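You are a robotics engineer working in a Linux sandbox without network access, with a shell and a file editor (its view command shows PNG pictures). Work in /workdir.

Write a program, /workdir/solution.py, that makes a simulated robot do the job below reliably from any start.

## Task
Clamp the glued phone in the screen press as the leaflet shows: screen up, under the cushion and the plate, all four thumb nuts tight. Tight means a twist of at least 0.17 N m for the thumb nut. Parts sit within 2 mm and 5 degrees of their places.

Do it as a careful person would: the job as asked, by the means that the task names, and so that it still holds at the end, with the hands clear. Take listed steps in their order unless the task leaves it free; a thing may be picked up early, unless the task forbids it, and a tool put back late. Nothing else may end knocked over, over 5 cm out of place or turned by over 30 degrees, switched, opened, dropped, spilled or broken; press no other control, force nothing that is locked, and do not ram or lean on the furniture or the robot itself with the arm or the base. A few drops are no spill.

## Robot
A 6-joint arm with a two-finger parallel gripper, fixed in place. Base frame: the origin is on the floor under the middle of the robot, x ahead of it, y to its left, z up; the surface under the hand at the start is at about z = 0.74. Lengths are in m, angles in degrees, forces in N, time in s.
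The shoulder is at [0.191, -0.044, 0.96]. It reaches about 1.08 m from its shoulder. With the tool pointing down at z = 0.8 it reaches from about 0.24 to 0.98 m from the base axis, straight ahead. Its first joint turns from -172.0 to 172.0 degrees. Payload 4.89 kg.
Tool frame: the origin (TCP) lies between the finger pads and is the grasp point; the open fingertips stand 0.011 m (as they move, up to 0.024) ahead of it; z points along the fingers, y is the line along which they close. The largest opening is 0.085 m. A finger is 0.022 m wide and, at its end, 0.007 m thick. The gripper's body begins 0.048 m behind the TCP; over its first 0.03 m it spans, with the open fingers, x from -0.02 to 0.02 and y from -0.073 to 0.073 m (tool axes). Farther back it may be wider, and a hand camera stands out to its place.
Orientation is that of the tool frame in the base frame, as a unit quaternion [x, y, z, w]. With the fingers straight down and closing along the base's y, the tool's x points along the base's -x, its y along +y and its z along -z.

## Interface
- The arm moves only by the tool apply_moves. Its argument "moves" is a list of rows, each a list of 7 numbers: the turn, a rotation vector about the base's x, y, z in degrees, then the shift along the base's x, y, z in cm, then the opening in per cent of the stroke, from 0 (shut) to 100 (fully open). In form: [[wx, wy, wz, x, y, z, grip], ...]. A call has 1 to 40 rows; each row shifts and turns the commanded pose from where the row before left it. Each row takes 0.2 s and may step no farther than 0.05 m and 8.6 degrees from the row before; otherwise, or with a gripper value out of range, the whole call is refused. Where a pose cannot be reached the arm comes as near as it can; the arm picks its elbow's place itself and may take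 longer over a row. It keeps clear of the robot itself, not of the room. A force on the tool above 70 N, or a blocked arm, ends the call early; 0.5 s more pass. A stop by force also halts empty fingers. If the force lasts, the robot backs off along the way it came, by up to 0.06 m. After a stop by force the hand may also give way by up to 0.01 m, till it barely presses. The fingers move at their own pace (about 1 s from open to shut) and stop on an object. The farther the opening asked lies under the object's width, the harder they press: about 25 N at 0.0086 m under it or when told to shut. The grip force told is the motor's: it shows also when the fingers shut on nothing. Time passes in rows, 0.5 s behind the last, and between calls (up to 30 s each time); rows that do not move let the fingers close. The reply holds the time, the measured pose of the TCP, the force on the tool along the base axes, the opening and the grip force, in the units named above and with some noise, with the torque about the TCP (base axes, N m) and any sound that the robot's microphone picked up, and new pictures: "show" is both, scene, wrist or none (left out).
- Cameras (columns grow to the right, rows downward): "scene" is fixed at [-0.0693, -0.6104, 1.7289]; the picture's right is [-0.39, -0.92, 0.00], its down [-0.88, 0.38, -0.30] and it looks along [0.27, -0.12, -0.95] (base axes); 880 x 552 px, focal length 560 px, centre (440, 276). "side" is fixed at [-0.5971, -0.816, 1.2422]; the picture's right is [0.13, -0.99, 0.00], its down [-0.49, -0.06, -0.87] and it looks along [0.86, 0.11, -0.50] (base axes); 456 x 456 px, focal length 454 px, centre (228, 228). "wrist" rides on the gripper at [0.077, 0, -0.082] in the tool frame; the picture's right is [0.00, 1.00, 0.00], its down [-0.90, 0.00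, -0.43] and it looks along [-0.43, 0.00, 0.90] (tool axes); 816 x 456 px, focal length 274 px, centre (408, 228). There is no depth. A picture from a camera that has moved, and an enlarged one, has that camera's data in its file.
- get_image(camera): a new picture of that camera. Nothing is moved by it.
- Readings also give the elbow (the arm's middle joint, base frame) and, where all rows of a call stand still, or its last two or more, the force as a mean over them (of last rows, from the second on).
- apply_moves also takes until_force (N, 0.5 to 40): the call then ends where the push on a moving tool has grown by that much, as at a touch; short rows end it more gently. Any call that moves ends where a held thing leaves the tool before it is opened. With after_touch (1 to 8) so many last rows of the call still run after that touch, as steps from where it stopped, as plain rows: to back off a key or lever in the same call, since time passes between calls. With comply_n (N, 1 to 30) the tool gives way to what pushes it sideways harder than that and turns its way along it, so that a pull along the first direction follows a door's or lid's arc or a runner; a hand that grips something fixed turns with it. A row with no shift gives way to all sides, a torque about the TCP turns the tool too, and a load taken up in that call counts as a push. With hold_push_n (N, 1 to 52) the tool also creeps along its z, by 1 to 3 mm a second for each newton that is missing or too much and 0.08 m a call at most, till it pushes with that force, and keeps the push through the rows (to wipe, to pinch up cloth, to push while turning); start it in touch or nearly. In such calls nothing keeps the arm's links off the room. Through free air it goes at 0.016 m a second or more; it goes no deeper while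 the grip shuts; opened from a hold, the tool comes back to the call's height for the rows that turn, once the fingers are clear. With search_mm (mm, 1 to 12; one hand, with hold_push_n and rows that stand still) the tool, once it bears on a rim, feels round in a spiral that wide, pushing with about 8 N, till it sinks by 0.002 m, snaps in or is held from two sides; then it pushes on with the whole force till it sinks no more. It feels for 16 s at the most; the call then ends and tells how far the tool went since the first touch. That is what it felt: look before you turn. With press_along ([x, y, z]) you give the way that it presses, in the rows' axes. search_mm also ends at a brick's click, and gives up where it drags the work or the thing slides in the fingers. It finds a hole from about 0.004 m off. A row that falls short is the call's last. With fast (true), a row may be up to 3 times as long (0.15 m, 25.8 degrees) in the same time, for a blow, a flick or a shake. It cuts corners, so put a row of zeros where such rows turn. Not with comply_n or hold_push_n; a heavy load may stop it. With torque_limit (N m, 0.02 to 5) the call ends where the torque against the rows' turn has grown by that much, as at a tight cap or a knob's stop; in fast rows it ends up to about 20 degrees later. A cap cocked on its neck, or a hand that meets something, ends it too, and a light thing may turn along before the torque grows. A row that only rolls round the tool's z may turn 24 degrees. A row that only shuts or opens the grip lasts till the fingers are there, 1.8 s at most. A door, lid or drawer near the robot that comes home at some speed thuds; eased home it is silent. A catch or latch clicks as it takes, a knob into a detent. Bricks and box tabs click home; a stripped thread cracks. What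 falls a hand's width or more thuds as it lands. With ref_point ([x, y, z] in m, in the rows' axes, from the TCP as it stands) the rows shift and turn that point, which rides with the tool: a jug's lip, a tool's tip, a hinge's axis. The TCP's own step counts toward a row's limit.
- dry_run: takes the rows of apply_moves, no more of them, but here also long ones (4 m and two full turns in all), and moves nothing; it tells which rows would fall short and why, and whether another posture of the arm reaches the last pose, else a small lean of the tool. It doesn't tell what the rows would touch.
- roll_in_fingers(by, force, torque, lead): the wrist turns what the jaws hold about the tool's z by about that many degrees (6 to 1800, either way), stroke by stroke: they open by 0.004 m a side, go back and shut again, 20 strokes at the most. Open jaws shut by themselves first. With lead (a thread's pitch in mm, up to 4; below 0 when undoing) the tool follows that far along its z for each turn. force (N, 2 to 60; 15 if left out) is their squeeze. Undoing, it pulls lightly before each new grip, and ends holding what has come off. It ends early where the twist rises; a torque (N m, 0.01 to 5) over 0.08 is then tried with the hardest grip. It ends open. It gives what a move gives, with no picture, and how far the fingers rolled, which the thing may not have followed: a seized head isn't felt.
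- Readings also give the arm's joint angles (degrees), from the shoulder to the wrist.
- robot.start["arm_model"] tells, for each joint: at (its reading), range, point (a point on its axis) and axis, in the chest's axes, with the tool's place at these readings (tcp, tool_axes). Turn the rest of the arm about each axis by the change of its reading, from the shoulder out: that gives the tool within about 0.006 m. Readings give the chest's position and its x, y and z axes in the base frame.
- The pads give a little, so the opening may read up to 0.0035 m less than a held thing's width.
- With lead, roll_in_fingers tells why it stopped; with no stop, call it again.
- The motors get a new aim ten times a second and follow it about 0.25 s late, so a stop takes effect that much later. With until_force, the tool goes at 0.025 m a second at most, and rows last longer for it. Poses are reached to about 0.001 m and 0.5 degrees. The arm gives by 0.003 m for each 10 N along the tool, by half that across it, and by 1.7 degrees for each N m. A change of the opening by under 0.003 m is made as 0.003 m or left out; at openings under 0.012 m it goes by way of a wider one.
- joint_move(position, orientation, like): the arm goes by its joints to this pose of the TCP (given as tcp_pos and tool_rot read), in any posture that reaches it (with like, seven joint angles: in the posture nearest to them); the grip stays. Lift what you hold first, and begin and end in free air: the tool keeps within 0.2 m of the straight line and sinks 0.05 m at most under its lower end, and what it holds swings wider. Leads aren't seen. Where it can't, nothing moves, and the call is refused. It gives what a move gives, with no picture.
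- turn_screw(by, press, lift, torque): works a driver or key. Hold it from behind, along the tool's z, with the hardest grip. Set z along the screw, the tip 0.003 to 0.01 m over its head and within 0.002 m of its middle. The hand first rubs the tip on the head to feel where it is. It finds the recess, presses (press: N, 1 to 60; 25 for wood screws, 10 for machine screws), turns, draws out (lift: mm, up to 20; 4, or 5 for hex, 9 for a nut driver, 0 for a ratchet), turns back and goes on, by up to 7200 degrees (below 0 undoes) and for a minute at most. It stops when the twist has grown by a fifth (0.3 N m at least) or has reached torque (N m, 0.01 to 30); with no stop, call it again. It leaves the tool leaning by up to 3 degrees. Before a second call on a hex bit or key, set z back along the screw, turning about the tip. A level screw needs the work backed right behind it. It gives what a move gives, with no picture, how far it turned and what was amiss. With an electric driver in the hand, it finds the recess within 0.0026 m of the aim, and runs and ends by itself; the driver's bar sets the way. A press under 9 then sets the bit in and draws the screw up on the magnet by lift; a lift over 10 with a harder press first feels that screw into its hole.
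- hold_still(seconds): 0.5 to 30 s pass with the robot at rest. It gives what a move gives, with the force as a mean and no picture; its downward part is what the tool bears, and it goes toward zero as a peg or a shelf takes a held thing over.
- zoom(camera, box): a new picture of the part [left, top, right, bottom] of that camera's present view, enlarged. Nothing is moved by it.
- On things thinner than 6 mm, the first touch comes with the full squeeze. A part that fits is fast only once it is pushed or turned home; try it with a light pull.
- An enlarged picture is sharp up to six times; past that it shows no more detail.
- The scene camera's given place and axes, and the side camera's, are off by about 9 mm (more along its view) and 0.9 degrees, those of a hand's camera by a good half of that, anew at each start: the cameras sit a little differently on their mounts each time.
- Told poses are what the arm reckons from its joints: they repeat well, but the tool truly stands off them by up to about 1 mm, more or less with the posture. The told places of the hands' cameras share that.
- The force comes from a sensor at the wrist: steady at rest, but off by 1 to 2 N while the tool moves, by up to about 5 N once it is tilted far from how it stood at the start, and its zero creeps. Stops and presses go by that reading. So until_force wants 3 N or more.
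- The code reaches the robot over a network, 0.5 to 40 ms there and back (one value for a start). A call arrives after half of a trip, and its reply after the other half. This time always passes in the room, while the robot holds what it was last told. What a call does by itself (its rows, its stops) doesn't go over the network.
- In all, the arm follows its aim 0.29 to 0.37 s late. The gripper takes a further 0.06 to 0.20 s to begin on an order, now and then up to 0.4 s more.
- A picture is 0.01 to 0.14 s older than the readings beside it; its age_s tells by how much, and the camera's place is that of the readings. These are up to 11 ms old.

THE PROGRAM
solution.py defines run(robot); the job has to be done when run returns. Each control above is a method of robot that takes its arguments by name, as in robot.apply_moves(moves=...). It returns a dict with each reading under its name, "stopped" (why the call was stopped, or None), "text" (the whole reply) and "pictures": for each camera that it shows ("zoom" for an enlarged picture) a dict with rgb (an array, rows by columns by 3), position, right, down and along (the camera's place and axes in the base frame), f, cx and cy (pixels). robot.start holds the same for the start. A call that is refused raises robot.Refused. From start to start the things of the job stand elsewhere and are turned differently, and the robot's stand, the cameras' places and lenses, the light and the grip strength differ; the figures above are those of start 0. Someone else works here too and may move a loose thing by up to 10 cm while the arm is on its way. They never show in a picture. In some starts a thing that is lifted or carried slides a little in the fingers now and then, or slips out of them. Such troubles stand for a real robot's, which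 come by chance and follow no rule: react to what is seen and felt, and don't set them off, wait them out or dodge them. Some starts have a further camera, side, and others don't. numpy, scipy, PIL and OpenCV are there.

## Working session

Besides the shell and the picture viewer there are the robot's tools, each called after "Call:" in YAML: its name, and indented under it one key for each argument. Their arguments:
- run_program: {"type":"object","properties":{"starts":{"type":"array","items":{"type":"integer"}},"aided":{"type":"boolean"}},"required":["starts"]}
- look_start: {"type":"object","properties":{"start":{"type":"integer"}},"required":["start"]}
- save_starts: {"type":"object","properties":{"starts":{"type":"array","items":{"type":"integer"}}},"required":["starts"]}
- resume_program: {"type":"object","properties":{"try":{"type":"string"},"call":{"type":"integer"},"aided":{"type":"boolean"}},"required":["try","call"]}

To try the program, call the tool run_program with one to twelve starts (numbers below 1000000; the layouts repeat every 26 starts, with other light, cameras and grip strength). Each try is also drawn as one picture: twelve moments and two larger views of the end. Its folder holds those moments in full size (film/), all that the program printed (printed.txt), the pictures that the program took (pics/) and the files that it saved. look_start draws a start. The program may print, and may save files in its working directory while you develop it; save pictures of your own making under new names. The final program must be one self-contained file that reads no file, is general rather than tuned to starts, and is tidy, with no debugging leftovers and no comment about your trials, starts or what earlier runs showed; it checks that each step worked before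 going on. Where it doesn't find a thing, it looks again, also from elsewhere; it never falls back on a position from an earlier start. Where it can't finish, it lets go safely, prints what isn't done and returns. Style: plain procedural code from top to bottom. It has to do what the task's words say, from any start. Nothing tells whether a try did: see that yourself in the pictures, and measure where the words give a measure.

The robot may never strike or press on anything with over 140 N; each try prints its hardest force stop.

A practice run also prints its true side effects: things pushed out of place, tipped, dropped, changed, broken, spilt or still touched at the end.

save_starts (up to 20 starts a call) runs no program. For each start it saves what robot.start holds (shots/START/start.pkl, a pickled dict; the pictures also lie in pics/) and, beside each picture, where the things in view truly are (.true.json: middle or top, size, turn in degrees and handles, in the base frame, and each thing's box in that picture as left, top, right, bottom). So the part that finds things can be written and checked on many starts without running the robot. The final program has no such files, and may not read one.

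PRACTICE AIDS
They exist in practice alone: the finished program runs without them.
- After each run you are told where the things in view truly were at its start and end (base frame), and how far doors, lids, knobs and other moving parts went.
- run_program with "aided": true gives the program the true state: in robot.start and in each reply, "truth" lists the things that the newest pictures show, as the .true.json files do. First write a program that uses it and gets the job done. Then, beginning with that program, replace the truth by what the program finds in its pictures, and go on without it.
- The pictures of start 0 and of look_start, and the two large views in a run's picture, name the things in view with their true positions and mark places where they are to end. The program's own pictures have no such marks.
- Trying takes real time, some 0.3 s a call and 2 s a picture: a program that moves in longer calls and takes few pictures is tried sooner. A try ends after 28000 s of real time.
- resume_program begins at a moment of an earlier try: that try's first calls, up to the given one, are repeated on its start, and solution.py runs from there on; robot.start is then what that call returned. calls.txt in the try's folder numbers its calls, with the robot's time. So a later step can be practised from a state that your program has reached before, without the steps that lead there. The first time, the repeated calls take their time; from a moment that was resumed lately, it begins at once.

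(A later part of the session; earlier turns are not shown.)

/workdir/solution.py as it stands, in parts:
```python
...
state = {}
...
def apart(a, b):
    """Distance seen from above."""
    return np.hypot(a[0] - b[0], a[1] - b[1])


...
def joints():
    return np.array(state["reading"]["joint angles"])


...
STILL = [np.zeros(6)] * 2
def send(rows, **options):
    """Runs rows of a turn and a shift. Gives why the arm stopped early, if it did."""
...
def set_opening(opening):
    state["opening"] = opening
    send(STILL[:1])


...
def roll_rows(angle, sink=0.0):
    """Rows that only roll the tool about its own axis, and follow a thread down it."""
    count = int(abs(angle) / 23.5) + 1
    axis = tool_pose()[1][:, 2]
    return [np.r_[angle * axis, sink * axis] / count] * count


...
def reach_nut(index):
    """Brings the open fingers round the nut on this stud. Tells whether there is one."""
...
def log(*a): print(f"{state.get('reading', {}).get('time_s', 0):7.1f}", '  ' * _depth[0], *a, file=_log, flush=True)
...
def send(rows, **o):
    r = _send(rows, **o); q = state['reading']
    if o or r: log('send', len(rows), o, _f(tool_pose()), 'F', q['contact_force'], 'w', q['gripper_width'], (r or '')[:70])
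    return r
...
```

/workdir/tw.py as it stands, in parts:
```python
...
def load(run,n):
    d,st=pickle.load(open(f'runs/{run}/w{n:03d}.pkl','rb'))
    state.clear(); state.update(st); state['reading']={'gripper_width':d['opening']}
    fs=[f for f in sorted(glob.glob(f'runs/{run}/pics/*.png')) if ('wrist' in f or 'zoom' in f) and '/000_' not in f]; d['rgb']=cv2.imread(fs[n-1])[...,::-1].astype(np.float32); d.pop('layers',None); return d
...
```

```bash
cd /workdir && cat src/p4.py
```

```text
# ------------------------------------------------------------------- handling

def footprint(kind, pose, margin):
    """Points 5 mm apart that cover the part and a margin round it."""
    x, y = np.meshgrid(*[np.arange(-half - margin, half + margin + 0.001, 0.005) for half in SIZE[kind][:2]])
    return pose[0] + np.stack([x.ravel(), y.ravel()], 1) @ pose[1][:, :2].T


def others_at(points, kind, pose):
    """How much of these points things other than the part itself cover, in square centimetres."""
    outside = np.any(np.abs((points - pose[0]) @ pose[1][:, :2]) > np.array(SIZE[kind][:2]) + 0.007, 1)
    return 0.25 * np.sum(clutter_at(points) * outside)


def grip_pose(kind, pose, turn, lean=0.0, along=0.0):
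    """The tool pose that holds a part, with the tool's x axis turned so far from the part's."""
    axes = pose[1] @ tool_axes(turn, lean)
    tip_height = GRIP_HEIGHT[kind] + 0.011 * np.sin(np.radians(lean))
    reach = finger_length(GRIP_WIDTH[kind]) - (0.011 - tip_height) / np.cos(np.radians(lean))
    return pose[0] + pose[1] @ [along, 0, 0.011] - reach * axes[:, 2], axes


def grips_for(kind, pose, lean=0):
    """The workable ways to grip a part, each as turn, lean and shift along it."""
    if kind == "nut":
        ways = [(turn, lean, 0.0) for turn in range(0, 360, 15)]
    else:
        ways = [(turn, 0.0, along) for turn in (0, 180) for along in (0.0, 0.012, -0.012)[:1 if kind == "plate" else 3]]
    return [way for way in ways if approachable(grip_pose(kind, pose, *way))]


def grip_cost(kind, pose, way):
    tool = grip_pose(kind, pose, *way)
    x, y = np.meshgrid(np.arange(-0.015, 0.016, 0.005), GRIP_WIDTH[kind] / 2 + np.arange(0.005, 0.021, 0.005))
    fingers = np.vstack([tool[0] + np.outer(x, tool[1][:, 0]) + side * np.outer(y, tool[1][:, 1]) for side in (-1, 1)])
    return effort(tool) + 2 * others_at(fingers, kind, pose) + 60 * abs(way[2])


def pick(kind, pose, ways):
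    """Takes hold of a part in the best of these ways and lifts it."""
    way = min(ways, key=lambda option: grip_cost(kind, pose, option))
    rise()
    state["opening"] = GRIP_WIDTH[kind] + (0.022 if kind == "plate" else 0.014)
    go(above(grip_pose(kind, pose, *way)))
    clear = UP * (SIZE[kind][2] - GRIP_HEIGHT[kind] + 0.012)
    for _ in range(3):
        go(shifted(grip_pose(kind, pose, *way), clear))
        seen = measure(wrist_picture(corners(kind, pose)), kind, pose, 0.004)
        if not seen:
            raise Mishap(f"the {kind} is no longer where it was seen")
        moved = apart(seen[0], pose[0])
        pose = (seen[0], pose[1]) if kind == "nut" else seen
        if moved < 0.002:
            break
    tool = grip_pose(kind, pose, *way)
    if np.linalg.norm(tool[0] + clear - tool_pose()[0]) > 0.0015:
        go(shifted(tool, clear))
    if feel_towards(tool, 0.002) and tool_pose()[0][2] > tool[0][2] + 0.002:
        raise Mishap(f"the fingers met something beside the {kind}")
    set_opening(0.0)
    if abs(state["reading"]["gripper_width"] - GRIP_WIDTH[kind]) > 0.004:
        raise Mishap(f"the fingers didn't close on the {kind}")
    state["seen"][kind] = [other for other in state["seen"][kind] if apart(other[0], pose[0]) > 0.022]
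    position = compose(invert(tool_pose()), pose)[0]
    state["held"] = kind, (position * [1, 0, 1], turned([0, -way[1], 0]) @ tool_axes(0))
    rise()


def held_pose():
    return compose(tool_pose(), state["held"][1])


def carrying(pose):
    """The tool pose that puts the held part at a pose."""
    return compose(pose, invert(state["held"][1]))


def check_held(picture):
    """Measures how the part now sits in the fingers."""
    kind, grip = state["held"]
    guess, edges = compose(picture["tool"], grip), EDGES[kind].copy()
    if kind == "cushion":
        edges[:, 1] *= (picture["opening"] - 0.0006) / (2 * SIZE[kind][1])    # it is squashed
    pose, share = fit(picture, edges, guess, IN_HAND, 0.004)
    if share < 0.6:
        tries = [fit(picture, edges, nudged(guess, np.array([x, 0, z, 0, tip, 0])), 2 * IN_HAND, 0.005)
                 for x in (0, -0.007, 0.007) for z in (0, -0.004) for tip in (0, -0.2, 0.2)]
        pose, share = max(tries + [(pose, share)], key=lambda result: result[1])
    if share < 0.4:
        raise Mishap(f"the {kind} doesn't sit well in the fingers")
    state["held"] = kind, compose(invert(picture["tool"]), pose)


def let_go():
    kind, state["held"] = state["held"][0], None
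    set_opening(GRIP_WIDTH[kind] + (0.02 if kind == "plate" else 0.012))


def put_down():
    """Sets the held part on a free place of the bench, well within reach."""
    kind, here = state["held"][0], held_pose()
    rise()
    places = [lying(here[0] + distance * direction(angle), yaw_of(here) + turn) for turn in (0, 40, -40)
              for distance in np.arange(0, 0.33, 0.04) for angle in range(0, 360, 20)]
    places.sort(key=lambda place: 0.25 * clutter_at(footprint(kind, place, 0.025)).sum() +
                10 * apart(place[0], here[0]) + 0.02 * abs(wrap(yaw_of(place) - yaw_of(here))))
    for place in places:
        if approachable(carrying(place)) and grips_for(kind, shifted(place, -0.03 * inward(place[0]))):
            break
    else:
        raise Mishap(f"there is no place to put the {kind} down")
    tool = carrying(place)
    go(above(tool))
    if not feel_towards(shifted(tool, 0.008 * UP), 0.004):
        feel_towards(shifted(tool, -0.004 * UP), 0.001, 3.0)
    let_go()
    state["seen"][kind].insert(0, place)
    rise()


def best_slide(kind, pose, good):
    """The shortest and least cluttered shift that brings a part to a good pose, with some to spare."""
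    options, points = [], footprint(kind, pose, 0.01)
    for angle in range(-90, 91, 15):
        way = direction(bearing(inward(pose[0])) + angle)
        length = next((length for length in np.arange(0.01, 0.26, 0.02) if good(shifted(pose, length * way))), None)
        if length is not None and good(shifted(pose, (length + 0.025) * way)):
            length += 0.025
            met = sum(others_at(points + gone * way, kind, pose) for gone in np.linspace(0, length, 6)[1:])
            options.append((met + 30 * length, length * way))
    if not options:
        raise Mishap(f"the {kind} can't be brought within reach")
    return min(options, key=lambda option: option[0])[1]


def drag_nearer(kind, pose):
    """Slides a flat part that is too far to grip: the shut fingers bear lightly on its top."""
    shift = best_slide(kind, pose, lambda place: grips_for(kind, place))
    top = pose[0] + SIZE[kind][2] * UP
    for lean in range(10, 51, 5):
        tools = [(top - axes @ [-0.007, 0, finger_length(0.0)], axes)
                 for axes in (tool_axes(heading, lean) for heading in range(0, 360, 10))]
        tools = [tool for tool in tools if approachable(tool) and approachable(shifted(tool, shift))]
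        if tools:
            break
    else:
        raise Mishap(f"the {kind} is out of reach")
    tool = min(tools, key=lambda option: effort(option) + 20 * arm_for(option)[2])
    rise()
    state["opening"] = STROKE
    go(above(tool))
    seen = measure(wrist_picture(corners(kind, pose)), kind, pose, 0.008)
    if not seen:
        raise Mishap(f"the {kind} is no longer where it was seen")
    tool = shifted(tool, (seen[0] - pose[0]) * [1, 1, 0])
    set_opening(0.0)
    go(shifted(tool, 0.012 * UP))
    if not feel_towards(shifted(tool, -0.006 * UP), 0.001):
        raise Mishap(f"the fingers didn't meet the {kind}")
    send(rows_through(route(shifted(tool_pose(), shift), 0.005)), hold_push_n=6, press_along=[0, 0, -1])
    state["seen"][kind] = [shifted(pose, shift)]
    rise()


def fetch(kind):
    """Finds a part, brings it nearer if it can't be gripped from straight above, and picks it up."""
    for _ in range(5):
        pose = find(kind)
        if kind == "nut":
            pose = pose[0], np.eye(3)
        ways = grips_for(kind, pose)
        if ways:
            return pick(kind, pose, ways)
        if kind != "nut":
            drag_nearer(kind, pose)
            continue
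        ways = next(filter(None, (grips_for(kind, pose, lean) for lean in range(10, 46, 5))), None)
        if not ways:
            break
        pick(kind, pose, ways)
        put_down()
    raise Mishap(f"the {kind} can't be brought within reach")


# ------------------------------------------------------------------ the press

def press_workable(base):
    """Whether the hand can turn all the way round over each stud."""
    return all(workable(with_roll(compose(base, (np.array([x, y, height]), np.eye(3)))[0], roll))
               for x, y in STUDS for height, roll in ((TRAVEL, -160), (0.07, -80), (0.07, 0), (0.07, 80), (0.07, 160)))


def ready_press():
    """Slides the press, by a stud or by the plate's handle, till all of its studs can be worked on."""
    for _ in range(5):
        base = state["base"]
        if press_workable(base):
            return
        shift = best_slide("base", base, press_workable)
        if "plate" in state["done"]:
            tools = [grip_pose("plate", shifted(base, SEAT["plate"] * UP), turn) for turn in (0, 180)]
        else:
            stud = max((stud_place(index, 0.038 + finger_length(0.0)) for index in range(4)), key=lambda at: at @ shift)
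            tools = [(stud, tool_axes(heading)) for heading in range(0, 360, 30)]
        tools = [tool for tool in tools if approachable(tool) and approachable(shifted(tool, shift))]
        if not tools:
            break
        tool = min(tools, key=effort)
        rise()
        state["opening"] = 0.036
        go(above(tool))
        if feel_towards(tool, 0.003):
            raise Mishap("the fingers met something on the press")
        set_opening(0.0)
        send(rows_through(route(shifted(tool, shift), 0.005)), until_force=35)
        set_opening(0.036)
        note_base(shifted(base, shift))
        look_at_press()
    raise Mishap("the press can't be brought within reach")


def seat_of(kind, turn=0):
    return lying(state["base"][0], yaw_of(state["base"]) + turn, SEAT[kind])


def lower_onto(seat, entry):
    """Lowers the held part into its seat; where it catches on the way in, the hand feels for the way."""
    tool = carrying(seat)
    go(above(tool))
    start = shifted(tool, (entry - height_of(seat) + 0.004) * UP)
    if feel_towards(start, 0.003):
        return False
    feel_towards(shifted(tool, -0.004 * UP), 0.001)
    if tool_pose()[0][2] > tool[0][2] + 0.0015:
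        send(STILL * 2, hold_push_n=8, search_mm=4)
    return tool_pose()[0][2] < tool[0][2] + 0.002


def place(kind):
    """Puts the held part in the press. First a picture from beside the press shows both of them."""
    side = 0.16 if kind == "plate" else 0.12
    for _ in range(3):
        options = [(turn, shifted(above(tool), sign * side * tool[1][:, 1]))
                   for turn, tool in ((turn, carrying(seat_of(kind, turn))) for turn in (0, 180))
                   for sign in (-1, 1) if approachable(tool)]
        options = [option for option in options if workable(option[1])]
        if not options:
            raise Mishap(f"the {kind} can't be brought over the press")
        turn, view = min(options, key=lambda option: effort(option[1]) + apart(option[1][0], tool_pose()[0]))
        travel(view)
        picture = wrist_picture()
        check_held(picture)
        picture["held"] = kind, compose(picture["tool"], state["held"][1])
        base, share = fit(picture, edges_of("base"), state["base"], ON_BENCH, 0.005)
        if share < 0.4 or max(map(apart, corners("base", base), corners("base", state["base"]))) > 0.003:
            raise Mishap("the press has been moved")
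        if lower_onto(seat_of(kind, turn), STUD_TOP if kind == "plate" else 0.033):
            return let_go()
    raise Mishap(f"the {kind} doesn't go into the press")


def is_seated(kind):
    """Looks whether the part lies in its place in the press."""
    state["done"].append(kind)
    try:
        picture = look_at_press()
    finally:
        state["done"].pop()
    seat = seat_of(kind)
    pose, share = fit(picture, SEATED[kind], seat, NEAR_SEAT, 0.004)
    if share > 0.5 and apart(pose[0], seat[0]) < 0.002 and abs(pose[0][2] - seat[0][2]) < 0.003 and \
            np.linalg.norm(rotation_between(pose[1], seat[1])) < 3:
        return True
    state["seen"][kind].insert(0, pose)
    return False


def put_in(kind):
    ready_press()
    fetch(kind)
    place(kind)
    if not is_seated(kind):
        raise Mishap(f"the {kind} doesn't lie right in the press")
    state["done"].append(kind)


# ------------------------------------------------------------------- the nuts

def over_stud(index, height, roll):
    """The tool pose that grips a nut on this stud, with the nut's underside at this height."""
    grip_height = GRIP_HEIGHT["nut"] + finger_length(GRIP_WIDTH["nut"])
    return with_roll(at_height(state["studs"][index], height + grip_height), roll)


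def start_nut(index):
    """Puts the held nut on a stud and turns it till the thread has taken."""
    for _ in range(3):
        hover = with_roll(stud_place(index, TRAVEL), -ROLL_LIMIT)
        travel(shifted(hover, -0.07 * hover[1][:, 0]))
        check_held(wrist_picture(corners("nut", held_pose())))
        guess = lying(stud_place(index), 0.0)
        stud, share = fit(wrist_picture([stud_place(index, STUD_TOP)]), STUD, guess, ON_BENCH, 0.0025)
        if share < 0.5:
            raise Mishap("the press has been moved")
        state["studs"][index] = stud[0]
        if lower_onto(lying(stud[0], yaw_of(hover), NUT_ON_TIP), STUD_TOP):
            break
    else:
        raise Mishap("the nut doesn't go onto its stud")
    here, axis = tool_pose(), held_pose()[0]
    turns = [turned(-UP * angle) for angle in np.arange(8, 2 * ROLL_LIMIT + 1, 8)]
    send(rows_through([compose((axis - turn @ axis, turn), here) for turn in turns]), hold_push_n=4)
    here = tool_pose()
    if not feel_towards(shifted(here, 0.004 * UP), 0.0005, 3.0):
        raise Mishap("the nut's thread didn't take")
    go(here)
    state["heights"][index] = NUT_ON_TIP - PITCH * 2 * ROLL_LIMIT / 360
    let_go()


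def roll_rows(angle, sink=0.0):
    """Rows that only roll the tool about its own axis, and follow a thread down it."""
    count = int(abs(angle) / 23.5) + 1
    axis = tool_pose()[1][:, 2]
    return [np.r_[angle * axis, sink * axis] / count] * count


def run_down(index):
    """Spins the nut down its stud, stroke by stroke, till it is just short of the plate."""
    while state["heights"][index] > SEAT["nut"] + 0.0005:
        height = state["heights"][index]
        send(roll_rows(-ROLL_LIMIT - joints()[6]))
        go(over_stud(index, height, -ROLL_LIMIT))
        set_opening(GRIP_WIDTH["nut"] - 0.005)
        if not holds("nut"):
            raise Mishap("the nut isn't between the fingers")
        start = joints()[6]
        angle = min(ROLL_LIMIT - start, 360 * (height - SEAT["nut"] - 0.0003) / PITCH)
        stopped = send(roll_rows(angle, PITCH * angle / 360), torque_limit=0.1)
        state["heights"][index] = SEAT["nut"] if stopped else height - PITCH * (joints()[6] - start) / 360
        set_opening(GRIP_WIDTH["nut"] + 0.01)


def reach_nut(index):
    """Brings the open fingers round the nut on this stud. Tells whether there is one."""
    for again in (False, True):
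        if again:
            look_at_press()
        rise()
        state["opening"] = GRIP_WIDTH["nut"] + 0.014
        roll = np.clip(joints()[6], -ROLL_LIMIT, 0)
        go(with_roll(stud_place(index, TRAVEL), roll))
        guess = lying(stud_place(index), 0.0, state["heights"][index])
        nut, share = fit(wrist_picture(corners("nut", guess)), EDGES["nut"], guess, ON_STUD, 0.004)
        if share > 0.5:
            state["studs"][index] = nut[0]
            tool = over_stud(index, state["heights"][index], roll)
            go(shifted(tool, 0.02 * UP))
            if feel_towards(tool, 0.003):
                raise Mishap("the fingers met something beside a nut")
            return True
    return False


def put_nut_on(index):
    if state["heights"][index] is not None and not reach_nut(index):
        state["heights"][index] = None
    if state["heights"][index] is None:
        look_at_press()
        ready_press()
        fetch("nut")
        start_nut(index)
    run_down(index)


def tighten(index, torque):
    """Turns a nut till the twist has risen to the torque. Gives how far it turned."""
    if not reach_nut(index):
        raise Mishap("a nut isn't on its stud")
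    turn = 0.0
    for _ in range(4):
        state["reading"] = state["robot"].roll_in_fingers(by=330, force=15, torque=torque, lead=1000 * PITCH)
        turn += state["reading"]["fingers rolled"]
        state["heights"][index] = SEAT["nut"]
        if "twist" in (state["reading"]["stopped"] or ""):
            return turn
    raise Mishap("a nut turns without getting tight")


# -------------------------------------------------------------------- the job

def make_safe():
    """Puts down what the hand holds, or else opens it a little, and lifts it clear."""
    if state["held"]:
        try:
            put_down()
        except Mishap as trouble:
            print(f"Putting a part down failed: {trouble}.")
    if state["held"]:
        feel_towards(shifted(tool_pose(), -height_of(held_pose()) * UP), 0.002)
        let_go()
    set_opening(min(STROKE, state["reading"]["gripper_width"] + 0.01))
    rise()


def attempt(step, *arguments):
    """Does a step, and after a mishap does it anew from a fresh look at the press."""
    for tries in range(6):
        try:
            if tries:
                make_safe()
                if step is not calibrate:
                    look_at_press()
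            return step(*arguments)
        except (Mishap, state["robot"].Refused) as trouble:
            print(f"Mishap: {trouble}.")
    raise Mishap("it failed six times")


def begin(robot):
    start = robot.start
    chest = np.array(start["chest position"]), Rotation.from_matrix(np.array(start["chest axes"]).T).as_matrix()
    state.clear()
    state.update(robot=robot, reading=start, chest=chest, hub=chest[0] + chest[1] @ start["arm_model"]["point"][0],
                 bench=0.74, opening=STROKE, held=None, base=None, done=[], seen={}, boards=[],
                 studs=[None] * 4, heights=[None] * 4, clutter=np.ones((281, 281), np.float32),
                 mount_error=np.zeros(6), scene_error=np.zeros(3))
    wrist = picture_from(start["pictures"]["wrist"])
    state["lens"] = {key: wrist[key] for key in ("size", "f", "centre")}
    state["mount"] = compose(invert(tool_pose()), wrist["pose"])


def survey():
    scene = scene_picture()
    state["middle"] = scene_middle(scene)
    survey_bench(scene)
    scan_scene(scene, SIZE)
    swing_to(bearing(state["middle"] - state["hub"]) - 18)


def run(robot):
    begin(robot)
    left = ["phone", "cushion", "plate", "nuts put on", "nuts tightened"]
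    try:
        survey()
        attempt(calibrate)
        for kind in ("phone", "cushion", "plate"):
            attempt(put_in, kind)
            left.pop(0)
        for index in range(4):
            attempt(put_nut_on, index)
        left.pop(0)
        for index in range(4):
            attempt(tighten, index, SNUG)
        # Tightening one nut eases the others, so go round till none of them gives any more.
        for _ in range(6):
            if max([attempt(tighten, index, TIGHT) for index in range(4)]) < 12:
                left.pop(0)
                break
    except (Mishap, robot.Refused) as trouble:
        print(f"Giving up: {trouble}.")
    try:
        make_safe()
        travel(drawn_in(at_height(tool_pose()[0], 0.2), 0.0))
    except (Mishap, robot.Refused) as trouble:
        print(f"The hand couldn't be lifted away: {trouble}.")
    print("Not done: " + ", ".join(left) + "." if left else "The phone is clamped and all four nuts are tight.")
```

```bash
cd /workdir && cat src/dev.py && cat mk.sh && cat ed.py && cat tw.py && cat bench1.py && ls runs && nproc && free -g
```

```text
# ---- dev instrumentation
import functools, pickle, time as _time
_log = open('log.txt', 'w'); _depth = [0]; _n = [0]
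def log(*a): print(f"{state.get('reading', {}).get('time_s', 0):7.1f}", '  ' * _depth[0], *a, file=_log, flush=True)
def _f(x):
    if isinstance(x, tuple) and len(x) == 2 and isinstance(x[1], np.ndarray) and x[1].shape == (3, 3):
        t = min(tilt_of(x), 180 - tilt_of(x))
        return f"({x[0][0]:.4f},{x[0][1]:.4f},{x[0][2]:.4f} y{yaw_of(x):.1f} t{t:.1f})"
    if isinstance(x, (tuple, list)): return '[' + ' '.join(map(_f, x[:6])) + ']'
    if isinstance(x, dict): return 'pic' + str(x.get('n', ''))
    if isinstance(x, np.ndarray): return str(np.round(x, 4).tolist()) if x.size < 10 else f'<{len(x)}>'
    if isinstance(x, (float, np.floating)): return f'{x:.4g}'
    return getattr(x, '__name__', str(x))
def _trace(name, enter=True):
    fn = globals()[name]
    @functools.wraps(fn)
    def w(*a, **k):
        if enter: log(name, *map(_f, a))
        _depth[0] += 1
        try: r = fn(*a, **k)
        except Exception as e:
            log('!!', name, repr(e)[:200]); raise
        finally: _depth[0] -= 1
        if not enter: log(name, *map(_f, a), '->', _f(r))
        elif r is not None: log('<-', _f(r))
        return r
    globals()[name] = w
_fit, _send, _go, _wp, _sm, _ch = fit, send, go, wrist_picture, solve_mount, check_held
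def wrist_picture(points=None):
    p = _wp(points); _n[0] += 1; p['n'] = _n[0]
    cv2.imwrite(f'w{_n[0]:03d}.jpg', p['rgb'][..., ::-1].astype(np.uint8), [cv2.IMWRITE_JPEG_QUALITY, 97])
    pickle.dump(({k: v for k, v in p.items() if k != 'rgb'}, {k: v for k, v in state.items() if k not in ('robot', 'reading', 'clutter')}), open(f'w{_n[0]:03d}.pkl', 'wb'))
    return p
def fit(picture, edges, guess, slack, reach):
    pose, share = _fit(picture, edges, guess, slack, reach)
    d = compose(invert(guess), pose)
    log(f"fit w{picture.get('n')} e{len(edges)} s{slack[2]:g} share {share:.2f} d", np.round(d[0] * 1e3, 1), np.round(Rotation.from_matrix(d[1]).as_rotvec(degrees=True), 1), _f(pose))
    return pose, share
def send(rows, **o):
    r = _send(rows, **o); q = state['reading']
    if o or r: log('send', len(rows), o, _f(tool_pose()), 'F', q['contact_force'], 'w', q['gripper_width'], (r or '')[:70])
    return r
def go(end):
    t = state['reading']['time_s']; c = state.get('calls', 0); _go(end); h = tool_pose()
    log('go', _f(end), 'miss', np.round((h[0] - end[0]) * 1e3, 1), round(float(np.linalg.norm(rotation_between(h[1], end[1]))), 2), f"{state['reading']['time_s'] - t:.1f}s j7 {joints()[6]:.0f} cl {clearance(end):.3f}")
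def solve_mount(v):
    _sm(v); log('mount', np.round(state['mount_error'] * 1e3, 2), 'bench', round(state['bench'], 5), _f(state['base']))
def check_held(p):
    _ch(p); log('held', _f(state['held'][1]), 'w', state['reading']['gripper_width'])
for _name in 'survey calibrate swing_to find pick put_down drag_nearer ready_press place is_seated put_in start_nut run_down reach_nut put_nut_on tighten make_safe look_at_press lower_onto'.split(): _trace(_name)
for _name in 'sightings best_slide'.split(): _trace(_name, False)
_run = run
def run(robot):
    t = _time.time(); _run(robot); print(f"sim {state['reading']['time_s']:.0f}s real {_time.time() - t:.0f}s pics {_n[0]}")
#!/bin/sh
cd /workdir
cat src/p1.py src/p2.py src/p3.py src/p4.py > solution.py
[ "$1" = dev ] && cat src/dev.py >> solution.py
[ -n "$2" ] && cat "$2" >> solution.py
python3 -m py_compile solution.py && wc -l solution.py
def sub(f,a,b,n=1):
    s=open(f).read(); assert s.count(a)>=1,(f,a)
    if n==1: assert s.count(a)==1,(f,a,s.count(a))
    open(f,'w').write(s.replace(a,b))
def swap(f,name,new):
    import re
    s=open(f).read(); m=re.search(r'^def '+name+r'\(.*?(?=^\S|\Z)',s,re.S|re.M) if False else None
    i=s.index('def '+name+'('); assert i==0 or s[i-1]=='\n'
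    j=s.find('\n\n\n',i); j=len(s.rstrip('\n')) if j<0 else j
    open(f,'w').write(s[:i]+new.strip('\n')+s[j:])
P1,P2,P3,P4=[f'src/p{i}.py' for i in (1,2,3,4)]
import pickle,json,sys,time,glob
exec(''.join(open(f'src/p{i}.py').read() for i in (1,2,3,4)))
def load(run,n):
    d,st=pickle.load(open(f'runs/{run}/w{n:03d}.pkl','rb'))
    state.clear(); state.update(st); state['reading']={'gripper_width':d['opening']}
    fs=[f for f in sorted(glob.glob(f'runs/{run}/pics/*.png')) if ('wrist' in f or 'zoom' in f) and '/000_' not in f]; d['rgb']=cv2.imread(fs[n-1])[...,::-1].astype(np.float32); d.pop('layers',None); return d
def overlay(pic,edges,pose,reach=.001,im=None):
    if im is None: im=pic['rgb'][...,::-1].astype(np.uint8).copy()
    sm,px,ac,fo=mark_edges(pic,edges,pose,reach)
    ex=project(pic,pose[0]+sm@pose[1].T)[0]
    for e,p,f in zip(ex,px,fo):
        cv2.circle(im,tuple(((e-.5)*16).astype(int)),20,(0,255,0) if f else (0,0,255),-1,cv2.LINE_AA,4)
    return im
def show(L,cols=2,sc=1,name='v/a.jpg'):
    L=[cv2.resize(x,(816,456)) for x in L]
    while len(L)%cols: L.append(L[0]*0)
    im=np.vstack([np.hstack(L[i:i+cols]) for i in range(0,len(L),cols)])
    cv2.imwrite(name,cv2.resize(im,None,fx=sc,fy=sc,interpolation=cv2.INTER_AREA))
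def raw(p): return p['rgb'][...,::-1].astype(np.uint8).copy()
# replay calibration + slab/phone fits
exec(open('/workdir/tw.py').read())
import re
def P(s):
    m=re.findall(r'\(([-\d.]+),([-\d.]+),([-\d.]+) y([-\d.]+) t([-\d.]+)\)',s)[-1]; v=list(map(float,m)); return np.array(v[:3]),turned(UP*v[3])
def calib(run):
    L=open(f'runs/{run}/log.txt').read().split('\n')
    i=[k for k,l in enumerate(L) if ' mount ' in l]
    ns=[int(re.search(r'fit w(\d+)',l)[1]) for l in L[:i[0] if i else 19] if 'e250 s0.02' in l][-4:]
    views=[];shares=[]
    for n in ns:
        p=load(run,n); best=max((fit(p,EDGES['base'],nudged(state['base'],np.r_[x,y,0,0,0,0]),ANYWHERE,.008) for x in (0,-.008,.008) for y in (0,-.008,.008)),key=lambda r:r[1])
        views.append((p,mark_edges(p,EDGES['base'],best[0],.001))); shares.append(round(float(best[1]),2))
    if i: state['bench']=float(re.search(r'bench (\S+)',L[i[-1]])[1])
    old=L[i[-1]].split('mount')[1] if i else ''
    solve_mount(views); err=state['mount_error'].copy(); base=state['base']
    res=[np.round(1e3*np.median(np.abs(edge_misfit(dict(p,pose=nudged(compose(p['tool'],state['mount']),err)),base,m))),2) for p,m in views]
    print(run,shares,np.round(err*1e3,2),np.round(base[0],4),round(yaw_of(base),2),np.array(res)); 
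    if V: print('      old',old)
    return L,err,base
def reload(run,n,err):
    p=load(run,n); p['pose']=nudged(compose(p['tool'],state['mount']),err); return p
V=1
if __name__=='__main__':
  for run in sys.argv[1:]:
    L,err,base=calib(run); out=[]
    for k,l in enumerate(L):
        m=re.search(r'fit w(\d+) e(\d+) s0.002',l)
        if m and len(out)<5:
            p=reload(run,int(m[1]),err); kind,g=state['held']; state['reading']['gripper_width']=p['opening']; check_held(p); h=state['held'][1]
            s=f"{kind[:2]} {np.round(h[0]*1e3,1)} y{yaw_of(h):.1f}"
            if kind!='nut':
                p['held']=kind,compose(p['tool'],h); b,sh=fit(p,edges_of('base'),state['base'],ON_BENCH,.005); s+=f" B{sh:.2f} {np.round((b[0]-base[0])[:2]*1e3,1)}"
            out.append(s)
    print('      ',' | '.join(out),flush=True)
003_start0
004_start6
005_start6
006_start1
006_start21
007_start6
008_start1
008_start6
009_start0
009_start1
010_start0
010_start1
010_start10
010_start11
010_start12
010_start15
010_start18
010_start2
010_start21
010_start24
010_start4
010_start8
2
               total        used        free      shared  buff/cache   available
Mem:               3           0           3           0           0           3
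Swap:              0           0           0
```

```bash
cd /workdir && for s in 4 0; do echo == $s; grep -n "roll_in\|tighten" runs/010_start$s/log.txt | head -70; done; ls runs/010_start4 | head -20; head -30 runs/010_start4/calls.txt; grep -n roll_in runs/010_start4/calls.txt | head -40
```

```text
== 4
305:  594.3  tighten 0 0.07
313:  631.8  tighten 1 0.07
321:  665.6  tighten 2 0.07
329:  699.3  tighten 3 0.07
337:  733.6  tighten 0 0.25
345:  782.6  tighten 1 0.25
353:  830.8  tighten 2 0.25
361:  944.3  tighten 3 0.25
368: 1143.9    !! tighten Mishap('a nut turns without getting tight')
374: 1148.0  tighten 3 0.25
382: 1207.0  tighten 0 0.25
390: 1230.4  tighten 1 0.25
398: 1253.2  tighten 2 0.25
406: 1309.0  tighten 3 0.25
414: 1328.5  tighten 0 0.25
422: 1390.9  tighten 1 0.25
430: 1411.0  tighten 2 0.25
438: 1430.0  tighten 3 0.25
446: 1449.2  tighten 0 0.25
454: 1568.1  tighten 1 0.25
462: 1602.5  tighten 2 0.25
470: 1624.0  tighten 3 0.25
478: 1702.8  tighten 0 0.25
486: 1756.7  tighten 1 0.25
494: 1775.5  tighten 2 0.25
508: 1847.9  tighten 3 0.25
516: 1867.0  tighten 0 0.25
524: 1886.2  tighten 1 0.25
532: 1906.4  tighten 2 0.25
540: 1925.7  tighten 3 0.25
== 0
404:  684.0  tighten 0 0.07
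412:  722.4  tighten 1 0.07
420:  756.1  tighten 2 0.07
428:  789.2  tighten 3 0.07
436:  823.5  tighten 0 0.25
444:  842.7  tighten 1 0.25
452:  865.5  tighten 2 0.25
460:  900.2  tighten 3 0.25
468:  937.2  tighten 0 0.25
476:  958.7  tighten 1 0.25
484:  980.6  tighten 2 0.25
492: 1000.0  tighten 3 0.25
500: 1042.4  tighten 0 0.25
508: 1063.3  tighten 1 0.25
516: 1082.3  tighten 2 0.25
524: 1102.4  tighten 3 0.25
532: 1121.8  tighten 0 0.25
540: 1191.7  tighten 1 0.25
548: 1211.9  tighten 2 0.25
556: 1231.0  tighten 3 0.25
564: 1250.3  tighten 0 0.25
572: 1271.5  tighten 1 0.25
580: 1291.1  tighten 2 0.25
588: 1312.7  tighten 3 0.25
596: 1332.1  tighten 0 0.25
604: 1384.6  tighten 1 0.25
612: 1403.7  tighten 2 0.25
620: 1423.0  tighten 3 0.25
calls.txt
film
film.png
log.txt
pics
printed.txt
solution.py
w001.jpg
w001.pkl
w002.jpg
w002.pkl
w003.jpg
w003.pkl
w004.jpg
w004.pkl
w005.jpg
w005.pkl
w006.jpg
w006.pkl
w007.jpg
1 0.1 s get_image
2 10.7 s joint_move
3 12.4 s joint_move
4 15.3 s apply_moves
5 15.4 s get_image
6 18.7 s apply_moves
7 18.7 s zoom
8 23.1 s apply_moves
9 23.1 s zoom
10 24.2 s apply_moves
11 29.1 s apply_moves
12 29.1 s zoom
13 30.1 s apply_moves
14 33.6 s apply_moves
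15 33.7 s zoom
16 35.1 s apply_moves
17 36.4 s apply_moves
18 39.3 s apply_moves
19 42.3 s apply_moves
20 43.4 s apply_moves
21 44.8 s apply_moves
22 47.1 s apply_moves
23 47.1 s get_image
24 49.3 s apply_moves
25 50.8 s apply_moves
26 50.8 s zoom
27 53.8 s apply_moves
28 55.7 s apply_moves
29 57.6 s apply_moves
30 60.5 s apply_moves
287:287 631.8 s roll_in_fingers
293:293 665.6 s roll_in_fingers
299:299 699.3 s roll_in_fingers
305:305 733.6 s roll_in_fingers
311:311 782.6 s roll_in_fingers
317:317 830.8 s roll_in_fingers
323:323 860.0 s roll_in_fingers
324:324 900.8 s roll_in_fingers
325:325 944.3 s roll_in_fingers
331:331 1010.0 s roll_in_fingers
332:332 1043.3 s roll_in_fingers
333:333 1082.7 s roll_in_fingers
334:334 1143.9 s roll_in_fingers
343:343 1184.5 s roll_in_fingers
344:344 1207.0 s roll_in_fingers
350:350 1230.4 s roll_in_fingers
356:356 1253.2 s roll_in_fingers
362:362 1309.0 s roll_in_fingers
368:368 1328.5 s roll_in_fingers
374:374 1369.7 s roll_in_fingers
375:375 1390.9 s roll_in_fingers
381:381 1411.0 s roll_in_fingers
387:387 1430.0 s roll_in_fingers
393:393 1449.2 s roll_in_fingers
399:399 1487.6 s roll_in_fingers
400:400 1520.2 s roll_in_fingers
401:401 1568.1 s roll_in_fingers
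407:407 1602.5 s roll_in_fingers
413:413 1624.0 s roll_in_fingers
419:419 1690.1 s roll_in_fingers
420:420 1702.8 s roll_in_fingers
426:426 1756.7 s roll_in_fingers
432:432 1775.5 s roll_in_fingers
442:442 1847.9 s roll_in_fingers
448:448 1867.0 s roll_in_fingers
454:454 1886.2 s roll_in_fingers
460:460 1906.4 s roll_in_fingers
466:466 1925.7 s roll_in_fingers
472:472 1945.0 s roll_in_fingers
```

```bash
cd /workdir && sed -n 296,345p runs/010_start4/log.txt | cut -c1-200; sed -n 280,312p runs/010_start4/calls.txt; cat runs/010_start4/printed.txt | head -60
```

```text
  548.0      send 14 {'torque_limit': 0.1} (0.5991,0.0478,0.8159 y10.4 t0.3) F [-1.0, 0.4, 2.6] w 0.0248 
  553.9      go (0.5993,0.0474,0.8159 y-29.3 t0.0) miss [ 0.   0.5 -0. ] 0.36 1.3s j7 -160 cl 0.247
  559.4      send 14 {'torque_limit': 0.1} (0.5978,0.0476,0.8151 y10.8 t0.5) F [-6.6, -2.3, 0.9] w 0.0241 
  565.9      go (0.5993,0.0474,0.8151 y-29.3 t0.0) miss [0.1 0.2 0.2] 0.26 1.3s j7 -160 cl 0.248
  570.9      send 14 {'torque_limit': 0.1} (0.5992,0.0475,0.8140 y10.4 t0.4) F [-3.5, 0.8, 2.7] w 0.0248 
  577.4      go (0.5993,0.0474,0.8142 y-29.3 t0.0) miss [ 0.  -0.1 -0.3] 0.32 1.3s j7 -160 cl 0.248
  582.2      send 14 {'torque_limit': 0.1} (0.5983,0.0477,0.8134 y10.7 t0.5) F [-4.6, -0.7, 0.1] w 0.0241 
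  588.5      go (0.5993,0.0474,0.8133 y-29.3 t0.0) miss [-0.4 -0.2 -0.2] 0.3 1.3s j7 -160 cl 0.249
  593.2      send 14 {'torque_limit': 0.1} (0.5990,0.0474,0.8121 y10.9 t0.3) F [-1.0, -0.2, 0.0] w 0.0248 
  594.3  tighten 0 0.07
  594.3    reach_nut 0
  600.9      go (0.7132,0.1371,0.8456 y-179.7 t0.0) miss [ 0.6  0.7 -0.3] 0.31 5.5s j7 -0 cl 0.276
  600.9      fit w42 e72 s0.0003 share 0.92 d [-1.2 -1.2  0.1] [-0. -0. -0.] (0.7120,0.1359,0.7849 y-0.0 t0.0)
  602.3      go (0.7120,0.1359,0.8324 y-179.8 t0.0) miss [-0.3 -0.6  0.1] 0.37 1.4s j7 0 cl 0.271
  604.4      send 7 {'until_force': 4.0} (0.7120,0.1357,0.8118 y-179.5 t0.3) F [-0.3, 0.1, 0.4] w 0.0392 
  604.4    <- True
  631.8  <- 247
  631.8  tighten 1 0.07
  631.8    reach_nut 1
  634.8      go (0.6528,-0.0215,0.8456 y164.9 t0.0) miss [-0.1 -0.  -0.1] 0.28 1.9s j7 0 cl 0.250
  634.8      fit w43 e72 s0.0003 share 0.92 d [-0.6  0.   0.1] [-0. -0. -0.] (0.6522,-0.0214,0.7849 y-0.0 t0.0)
  636.1      go (0.6522,-0.0214,0.8324 y164.9 t0.0) miss [ 0.5 -0.2  0.2] 0.3 1.3s j7 0 cl 0.256
  638.2      send 7 {'until_force': 4.0} (0.6519,-0.0211,0.8119 y165.1 t0.1) F [-0.3, -0.3, 0.2] w 0.0381 
  638.2    <- True
  665.6  <- 151
  665.6  tighten 2 0.07
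  665.6    reach_nut 2
  668.6      go (0.7673,0.0672,0.8456 y-178.4 t0.0) miss [0.8 0.3 0.3] 0.34 1.9s j7 -7 cl 0.289
  668.6      fit w44 e72 s0.0003 share 0.94 d [-1.2 -0.7  0.1] [ 0. -0.  0.] (0.7661,0.0665,0.7849 y0.0 t0.0)
  669.9      go (0.7661,0.0665,0.8324 y-178.5 t0.0) miss [-0.6 -0.4 -0.1] 0.37 1.3s j7 -7 cl 0.284
  672.0      send 7 {'until_force': 4.0} (0.7664,0.0669,0.8129 y-178.9 t0.3) F [0.1, -0.2, 0.3] w 0.0381 
  672.0    <- True
  699.3  <- 208
  699.3  tighten 3 0.07
  699.3    reach_nut 3
  702.3      go (0.5987,0.0484,0.8456 y179.7 t0.0) miss [ 0.5 -0.  -0.1] 0.32 1.9s j7 -9 cl 0.229
  702.3      fit w45 e72 s0.0003 share 0.92 d [-0.4 -0.5  0.1] [-0. -0. -0.] (0.5983,0.0479,0.7849 y-0.0 t0.0)
  703.6      go (0.5983,0.0479,0.8324 y179.6 t0.0) miss [-0.2 -0.6  0. ] 0.36 1.3s j7 -9 cl 0.237
  705.8      send 7 {'until_force': 4.0} (0.5984,0.0486,0.8119 y179.4 t0.3) F [0.1, 0.3, 0.5] w 0.0381 
  705.8    <- True
  733.6  <- 252
  733.6  tighten 0 0.25
  733.6    reach_nut 0
  737.0      go (0.7132,0.1371,0.8456 y-179.7 t0.0) miss [-0.6  0.3 -0.6] 0.23 2.3s j7 0 cl 0.276
  737.0      fit w46 e72 s0.0003 share 0.92 d [-1.2 -1.   0.1] [-0. -0. -0.] (0.7120,0.1361,0.7845 y-0.0 t0.0)
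  738.4      go (0.7120,0.1361,0.8320 y-179.8 t0.0) miss [ 0.2 -0.7  0.2] 0.18 1.4s j7 0 cl 0.271
  740.5      send 7 {'until_force': 4.0} (0.7125,0.1362,0.8124 y-179.9 t0.4) F [-0.1, -0.3, 0.2] w 0.0374 
  740.5    <- True
  782.6  <- 324
  782.6  tighten 1 0.25
280 593.2 s apply_moves
281 594.3 s apply_moves
282 595.4 s apply_moves
283 600.9 s apply_moves
284 601.0 s zoom
285 602.3 s apply_moves
286 604.4 s apply_moves
287 631.8 s roll_in_fingers
288 632.9 s apply_moves
289 634.8 s apply_moves
290 634.8 s zoom
291 636.1 s apply_moves
292 638.2 s apply_moves
293 665.6 s roll_in_fingers
294 666.7 s apply_moves
295 668.6 s apply_moves
296 668.6 s zoom
297 669.9 s apply_moves
298 672.0 s apply_moves
299 699.3 s roll_in_fingers
300 700.4 s apply_moves
301 702.3 s apply_moves
302 702.3 s zoom
303 703.6 s apply_moves
304 705.8 s apply_moves
305 733.6 s roll_in_fingers
306 734.7 s apply_moves
307 737.0 s apply_moves
308 737.0 s zoom
309 738.4 s apply_moves
310 740.5 s apply_moves
311 782.6 s roll_in_fingers
312 783.7 s apply_moves
Mishap: a nut turns without getting tight.
Not done: nuts tightened.
sim 1949s real 3696s pics 73
```

```bash
cd /workdir && cat > mkres.py <<'EOF'
# usage: mkres.py RUN WN body.py  -> builds solution.py that restores the state of picture WN and runs body(robot)
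import sys,pickle,base64,subprocess
run,n,body=sys.argv[1],int(sys.argv[2]),sys.argv[3]
d,st=pickle.load(open(f'runs/{run}/w{n:03d}.pkl','rb'))
b=base64.b64encode(pickle.dumps(st)).decode()
open('ov.py','w').write(f'''
import base64
def restore(robot):
    state.clear(); state.update(pickle.loads(base64.b64decode("{b}")))
    state.update(robot=robot, reading=robot.start, clutter=np.zeros((281, 281), np.float32))
    state["opening"] = robot.start["gripper_width"]
'''+open(body).read()+'''
def run(robot):
    restore(robot); body(robot)
''')
subprocess.run(['./mk.sh','dev','ov.py'])
EOF
cat > x1.py <<'EOF'
def nuts_truth(r):
    t = state['robot'].get_image(camera='wrist').get('truth')
    return t
def body(robot):
    t = nuts_truth(0); log(str(t)[:3000])
    def yaw(i):
        t = nuts_truth(0)
        items = t if isinstance(t, list) else t.get('things', t)
        out = []
        for it in items:
            s = str(it.get('name', it))
            if 'nut' in s:
                p = it.get('middle') or it.get('top')
                if apart(p, state['studs'][i]) < .01: out.append((it.get('turn'), np.round(p, 4).tolist()))
        return out
    for rnd in range(2):
      for i in range(4):
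        reach_nut(i)
        send(roll_rows(-100 - joints()[6]))
        set_opening(0.0); send(STILL * 2)
        q = state['reading']; log('grip', q['gripper_force'], q['gripper_width'], q['torque'], q['contact_force'])
        try: log(yaw(i))
        except Exception as e: log(repr(e))
        for k in range(22):
            send(roll_rows(8, 0.001 * 8 / 360) + STILL)
            q = state['reading']
            log(f"j7 {joints()[6]:.1f} T {q['torque']} F {q['contact_force']} w {q['gripper_width']} g {q['gripper_force']}")
            if abs(q['torque'][2]) > 0.27: break
        try: log(yaw(i))
        except Exception as e: log(repr(e))
        set_opening(0.036)
EOF
python3 mkres.py 010_start4 45 x1.py; python3 -c "
import json;d=json.load(open('shots/4/pics/000_scene.true.json')) if False else None
import glob;f=glob.glob('shots/4/**/*scene*.true.json',recursive=True);print(f);print(open(f[0]).read()[:1500])"
```

```text
1442 solution.py
['shots/4/pics/000_scene.true.json']
{"time_s": 0.0, "things": [{"name": "press base", "centre": [0.683, 0.057, 0.767], "size": [0.18, 0.112, 0.053], "yaw": -142.0, "tilt": 0, "foot_top_z": [0.74, 0.793], "box": [384, 351, 485, 486]}, {"name": "glued phone", "centre": [0.83, 0.263, 0.745], "size": [0.136, 0.059, 0.01], "yaw": -105.0, "tilt": 0, "foot_top_z": [0.74, 0.75], "box": [400, 217, 463, 303]}, {"name": "press cushion", "centre": [1.004, -0.04, 0.744], "size": [0.136, 0.059, 0.009], "yaw": 175.0, "tilt": 0, "foot_top_z": [0.74, 0.749], "box": [591, 304, 682, 380]}, {"name": "press plate", "centre": [0.59, 0.271, 0.756], "size": [0.172, 0.112, 0.032], "yaw": -149.0, "tilt": 0, "foot_top_z": [0.74, 0.772], "box": [248, 281, 360, 408]}, {"name": "thumb nut", "centre": [0.717, 0.562, 0.747], "size": [0.025, 0.025, 0.015], "yaw":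 152.0, "tilt": 0, "foot_top_z": [0.74, 0.755], "box": [262, 155, 278, 170]}, {"name": "thumb nut", "centre": [0.884, 0.127, 0.747], "size": [0.025, 0.025, 0.015], "yaw": 96.0, "tilt": 0, "foot_top_z": [0.74, 0.755], "box": [502, 295, 518, 311]}, {"name": "thumb nut", "centre": [0.709, 0.391, 0.747], "size": [0.025, 0.025, 0.015], "yaw": 174.0, "tilt": 0, "foot_top_z": [0.74, 0.755], "box": [316, 233, 332, 249]}, {"name": "thumb nut", "centre": [0.919, 0.026, 0.747], "size": [0.025, 0.025, 0.015], "yaw": -132.0, "tilt": 0, "foot_top_z": [0.74, 0.755], "box": [560, 331, 577, 348]}]}
```

```bash
cd /workdir && sed -i "s/p = it.get('middle') or it.get('top')/p = it['centre']/; s/it.get('turn')/it['yaw']/" x1.py && python3 mkres.py 010_start4 45 x1.py
```

```text
1442 solution.py
```

Call:
resume_program:
  try: "010_start4"
  call: 305
  aided: true

```text
start 4: the program ran to its end; ended at 1077 s after 265 calls; force stops 0; side effects: none; picture: runs/011_start4/film.png
truly, at the start (base frame, m): press base middle [0.683, 0.057, 0.767], turned -142.0 degrees; glued phone middle [0.83, 0.263, 0.745], turned -105.0 degrees; press cushion middle [1.004, -0.04, 0.744], turned 175.0 degrees; press plate middle [0.59, 0.271, 0.756], turned -149.0 degrees; thumb nut middle [0.717, 0.562, 0.747], turned 152.0 degrees; thumb nut middle [0.884, 0.127, 0.747], turned 96.0 degrees; thumb nut middle [0.709, 0.391, 0.747], turned 174.0 degrees; thumb nut middle [0.919, 0.026, 0.747], turned -132.0 degrees
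truly, at the end (base frame, m): press base middle [0.679, 0.059, 0.767], turned -142.0 degrees; glued phone middle [0.678, 0.059, 0.762], turned -142.0 degrees; press cushion middle [0.679, 0.059, 0.771], turned -142.0 degrees; press plate middle [0.679, 0.059, 0.792], turned -142.0 degrees; thumb nut middle [0.648, -0.02, 0.791], turned -74.0 degrees; thumb nut middle [0.595, 0.05, 0.791], turned -161.0 degrees; thumb nut middle [0.762, 0.068, 0.791], turned 16.0 degrees; thumb nut middle [0.709, 0.138, 0.791], turned -83.0 degrees; new keypad middle [0.437, 0.451, 0.757], turned -45.0 degrees
```

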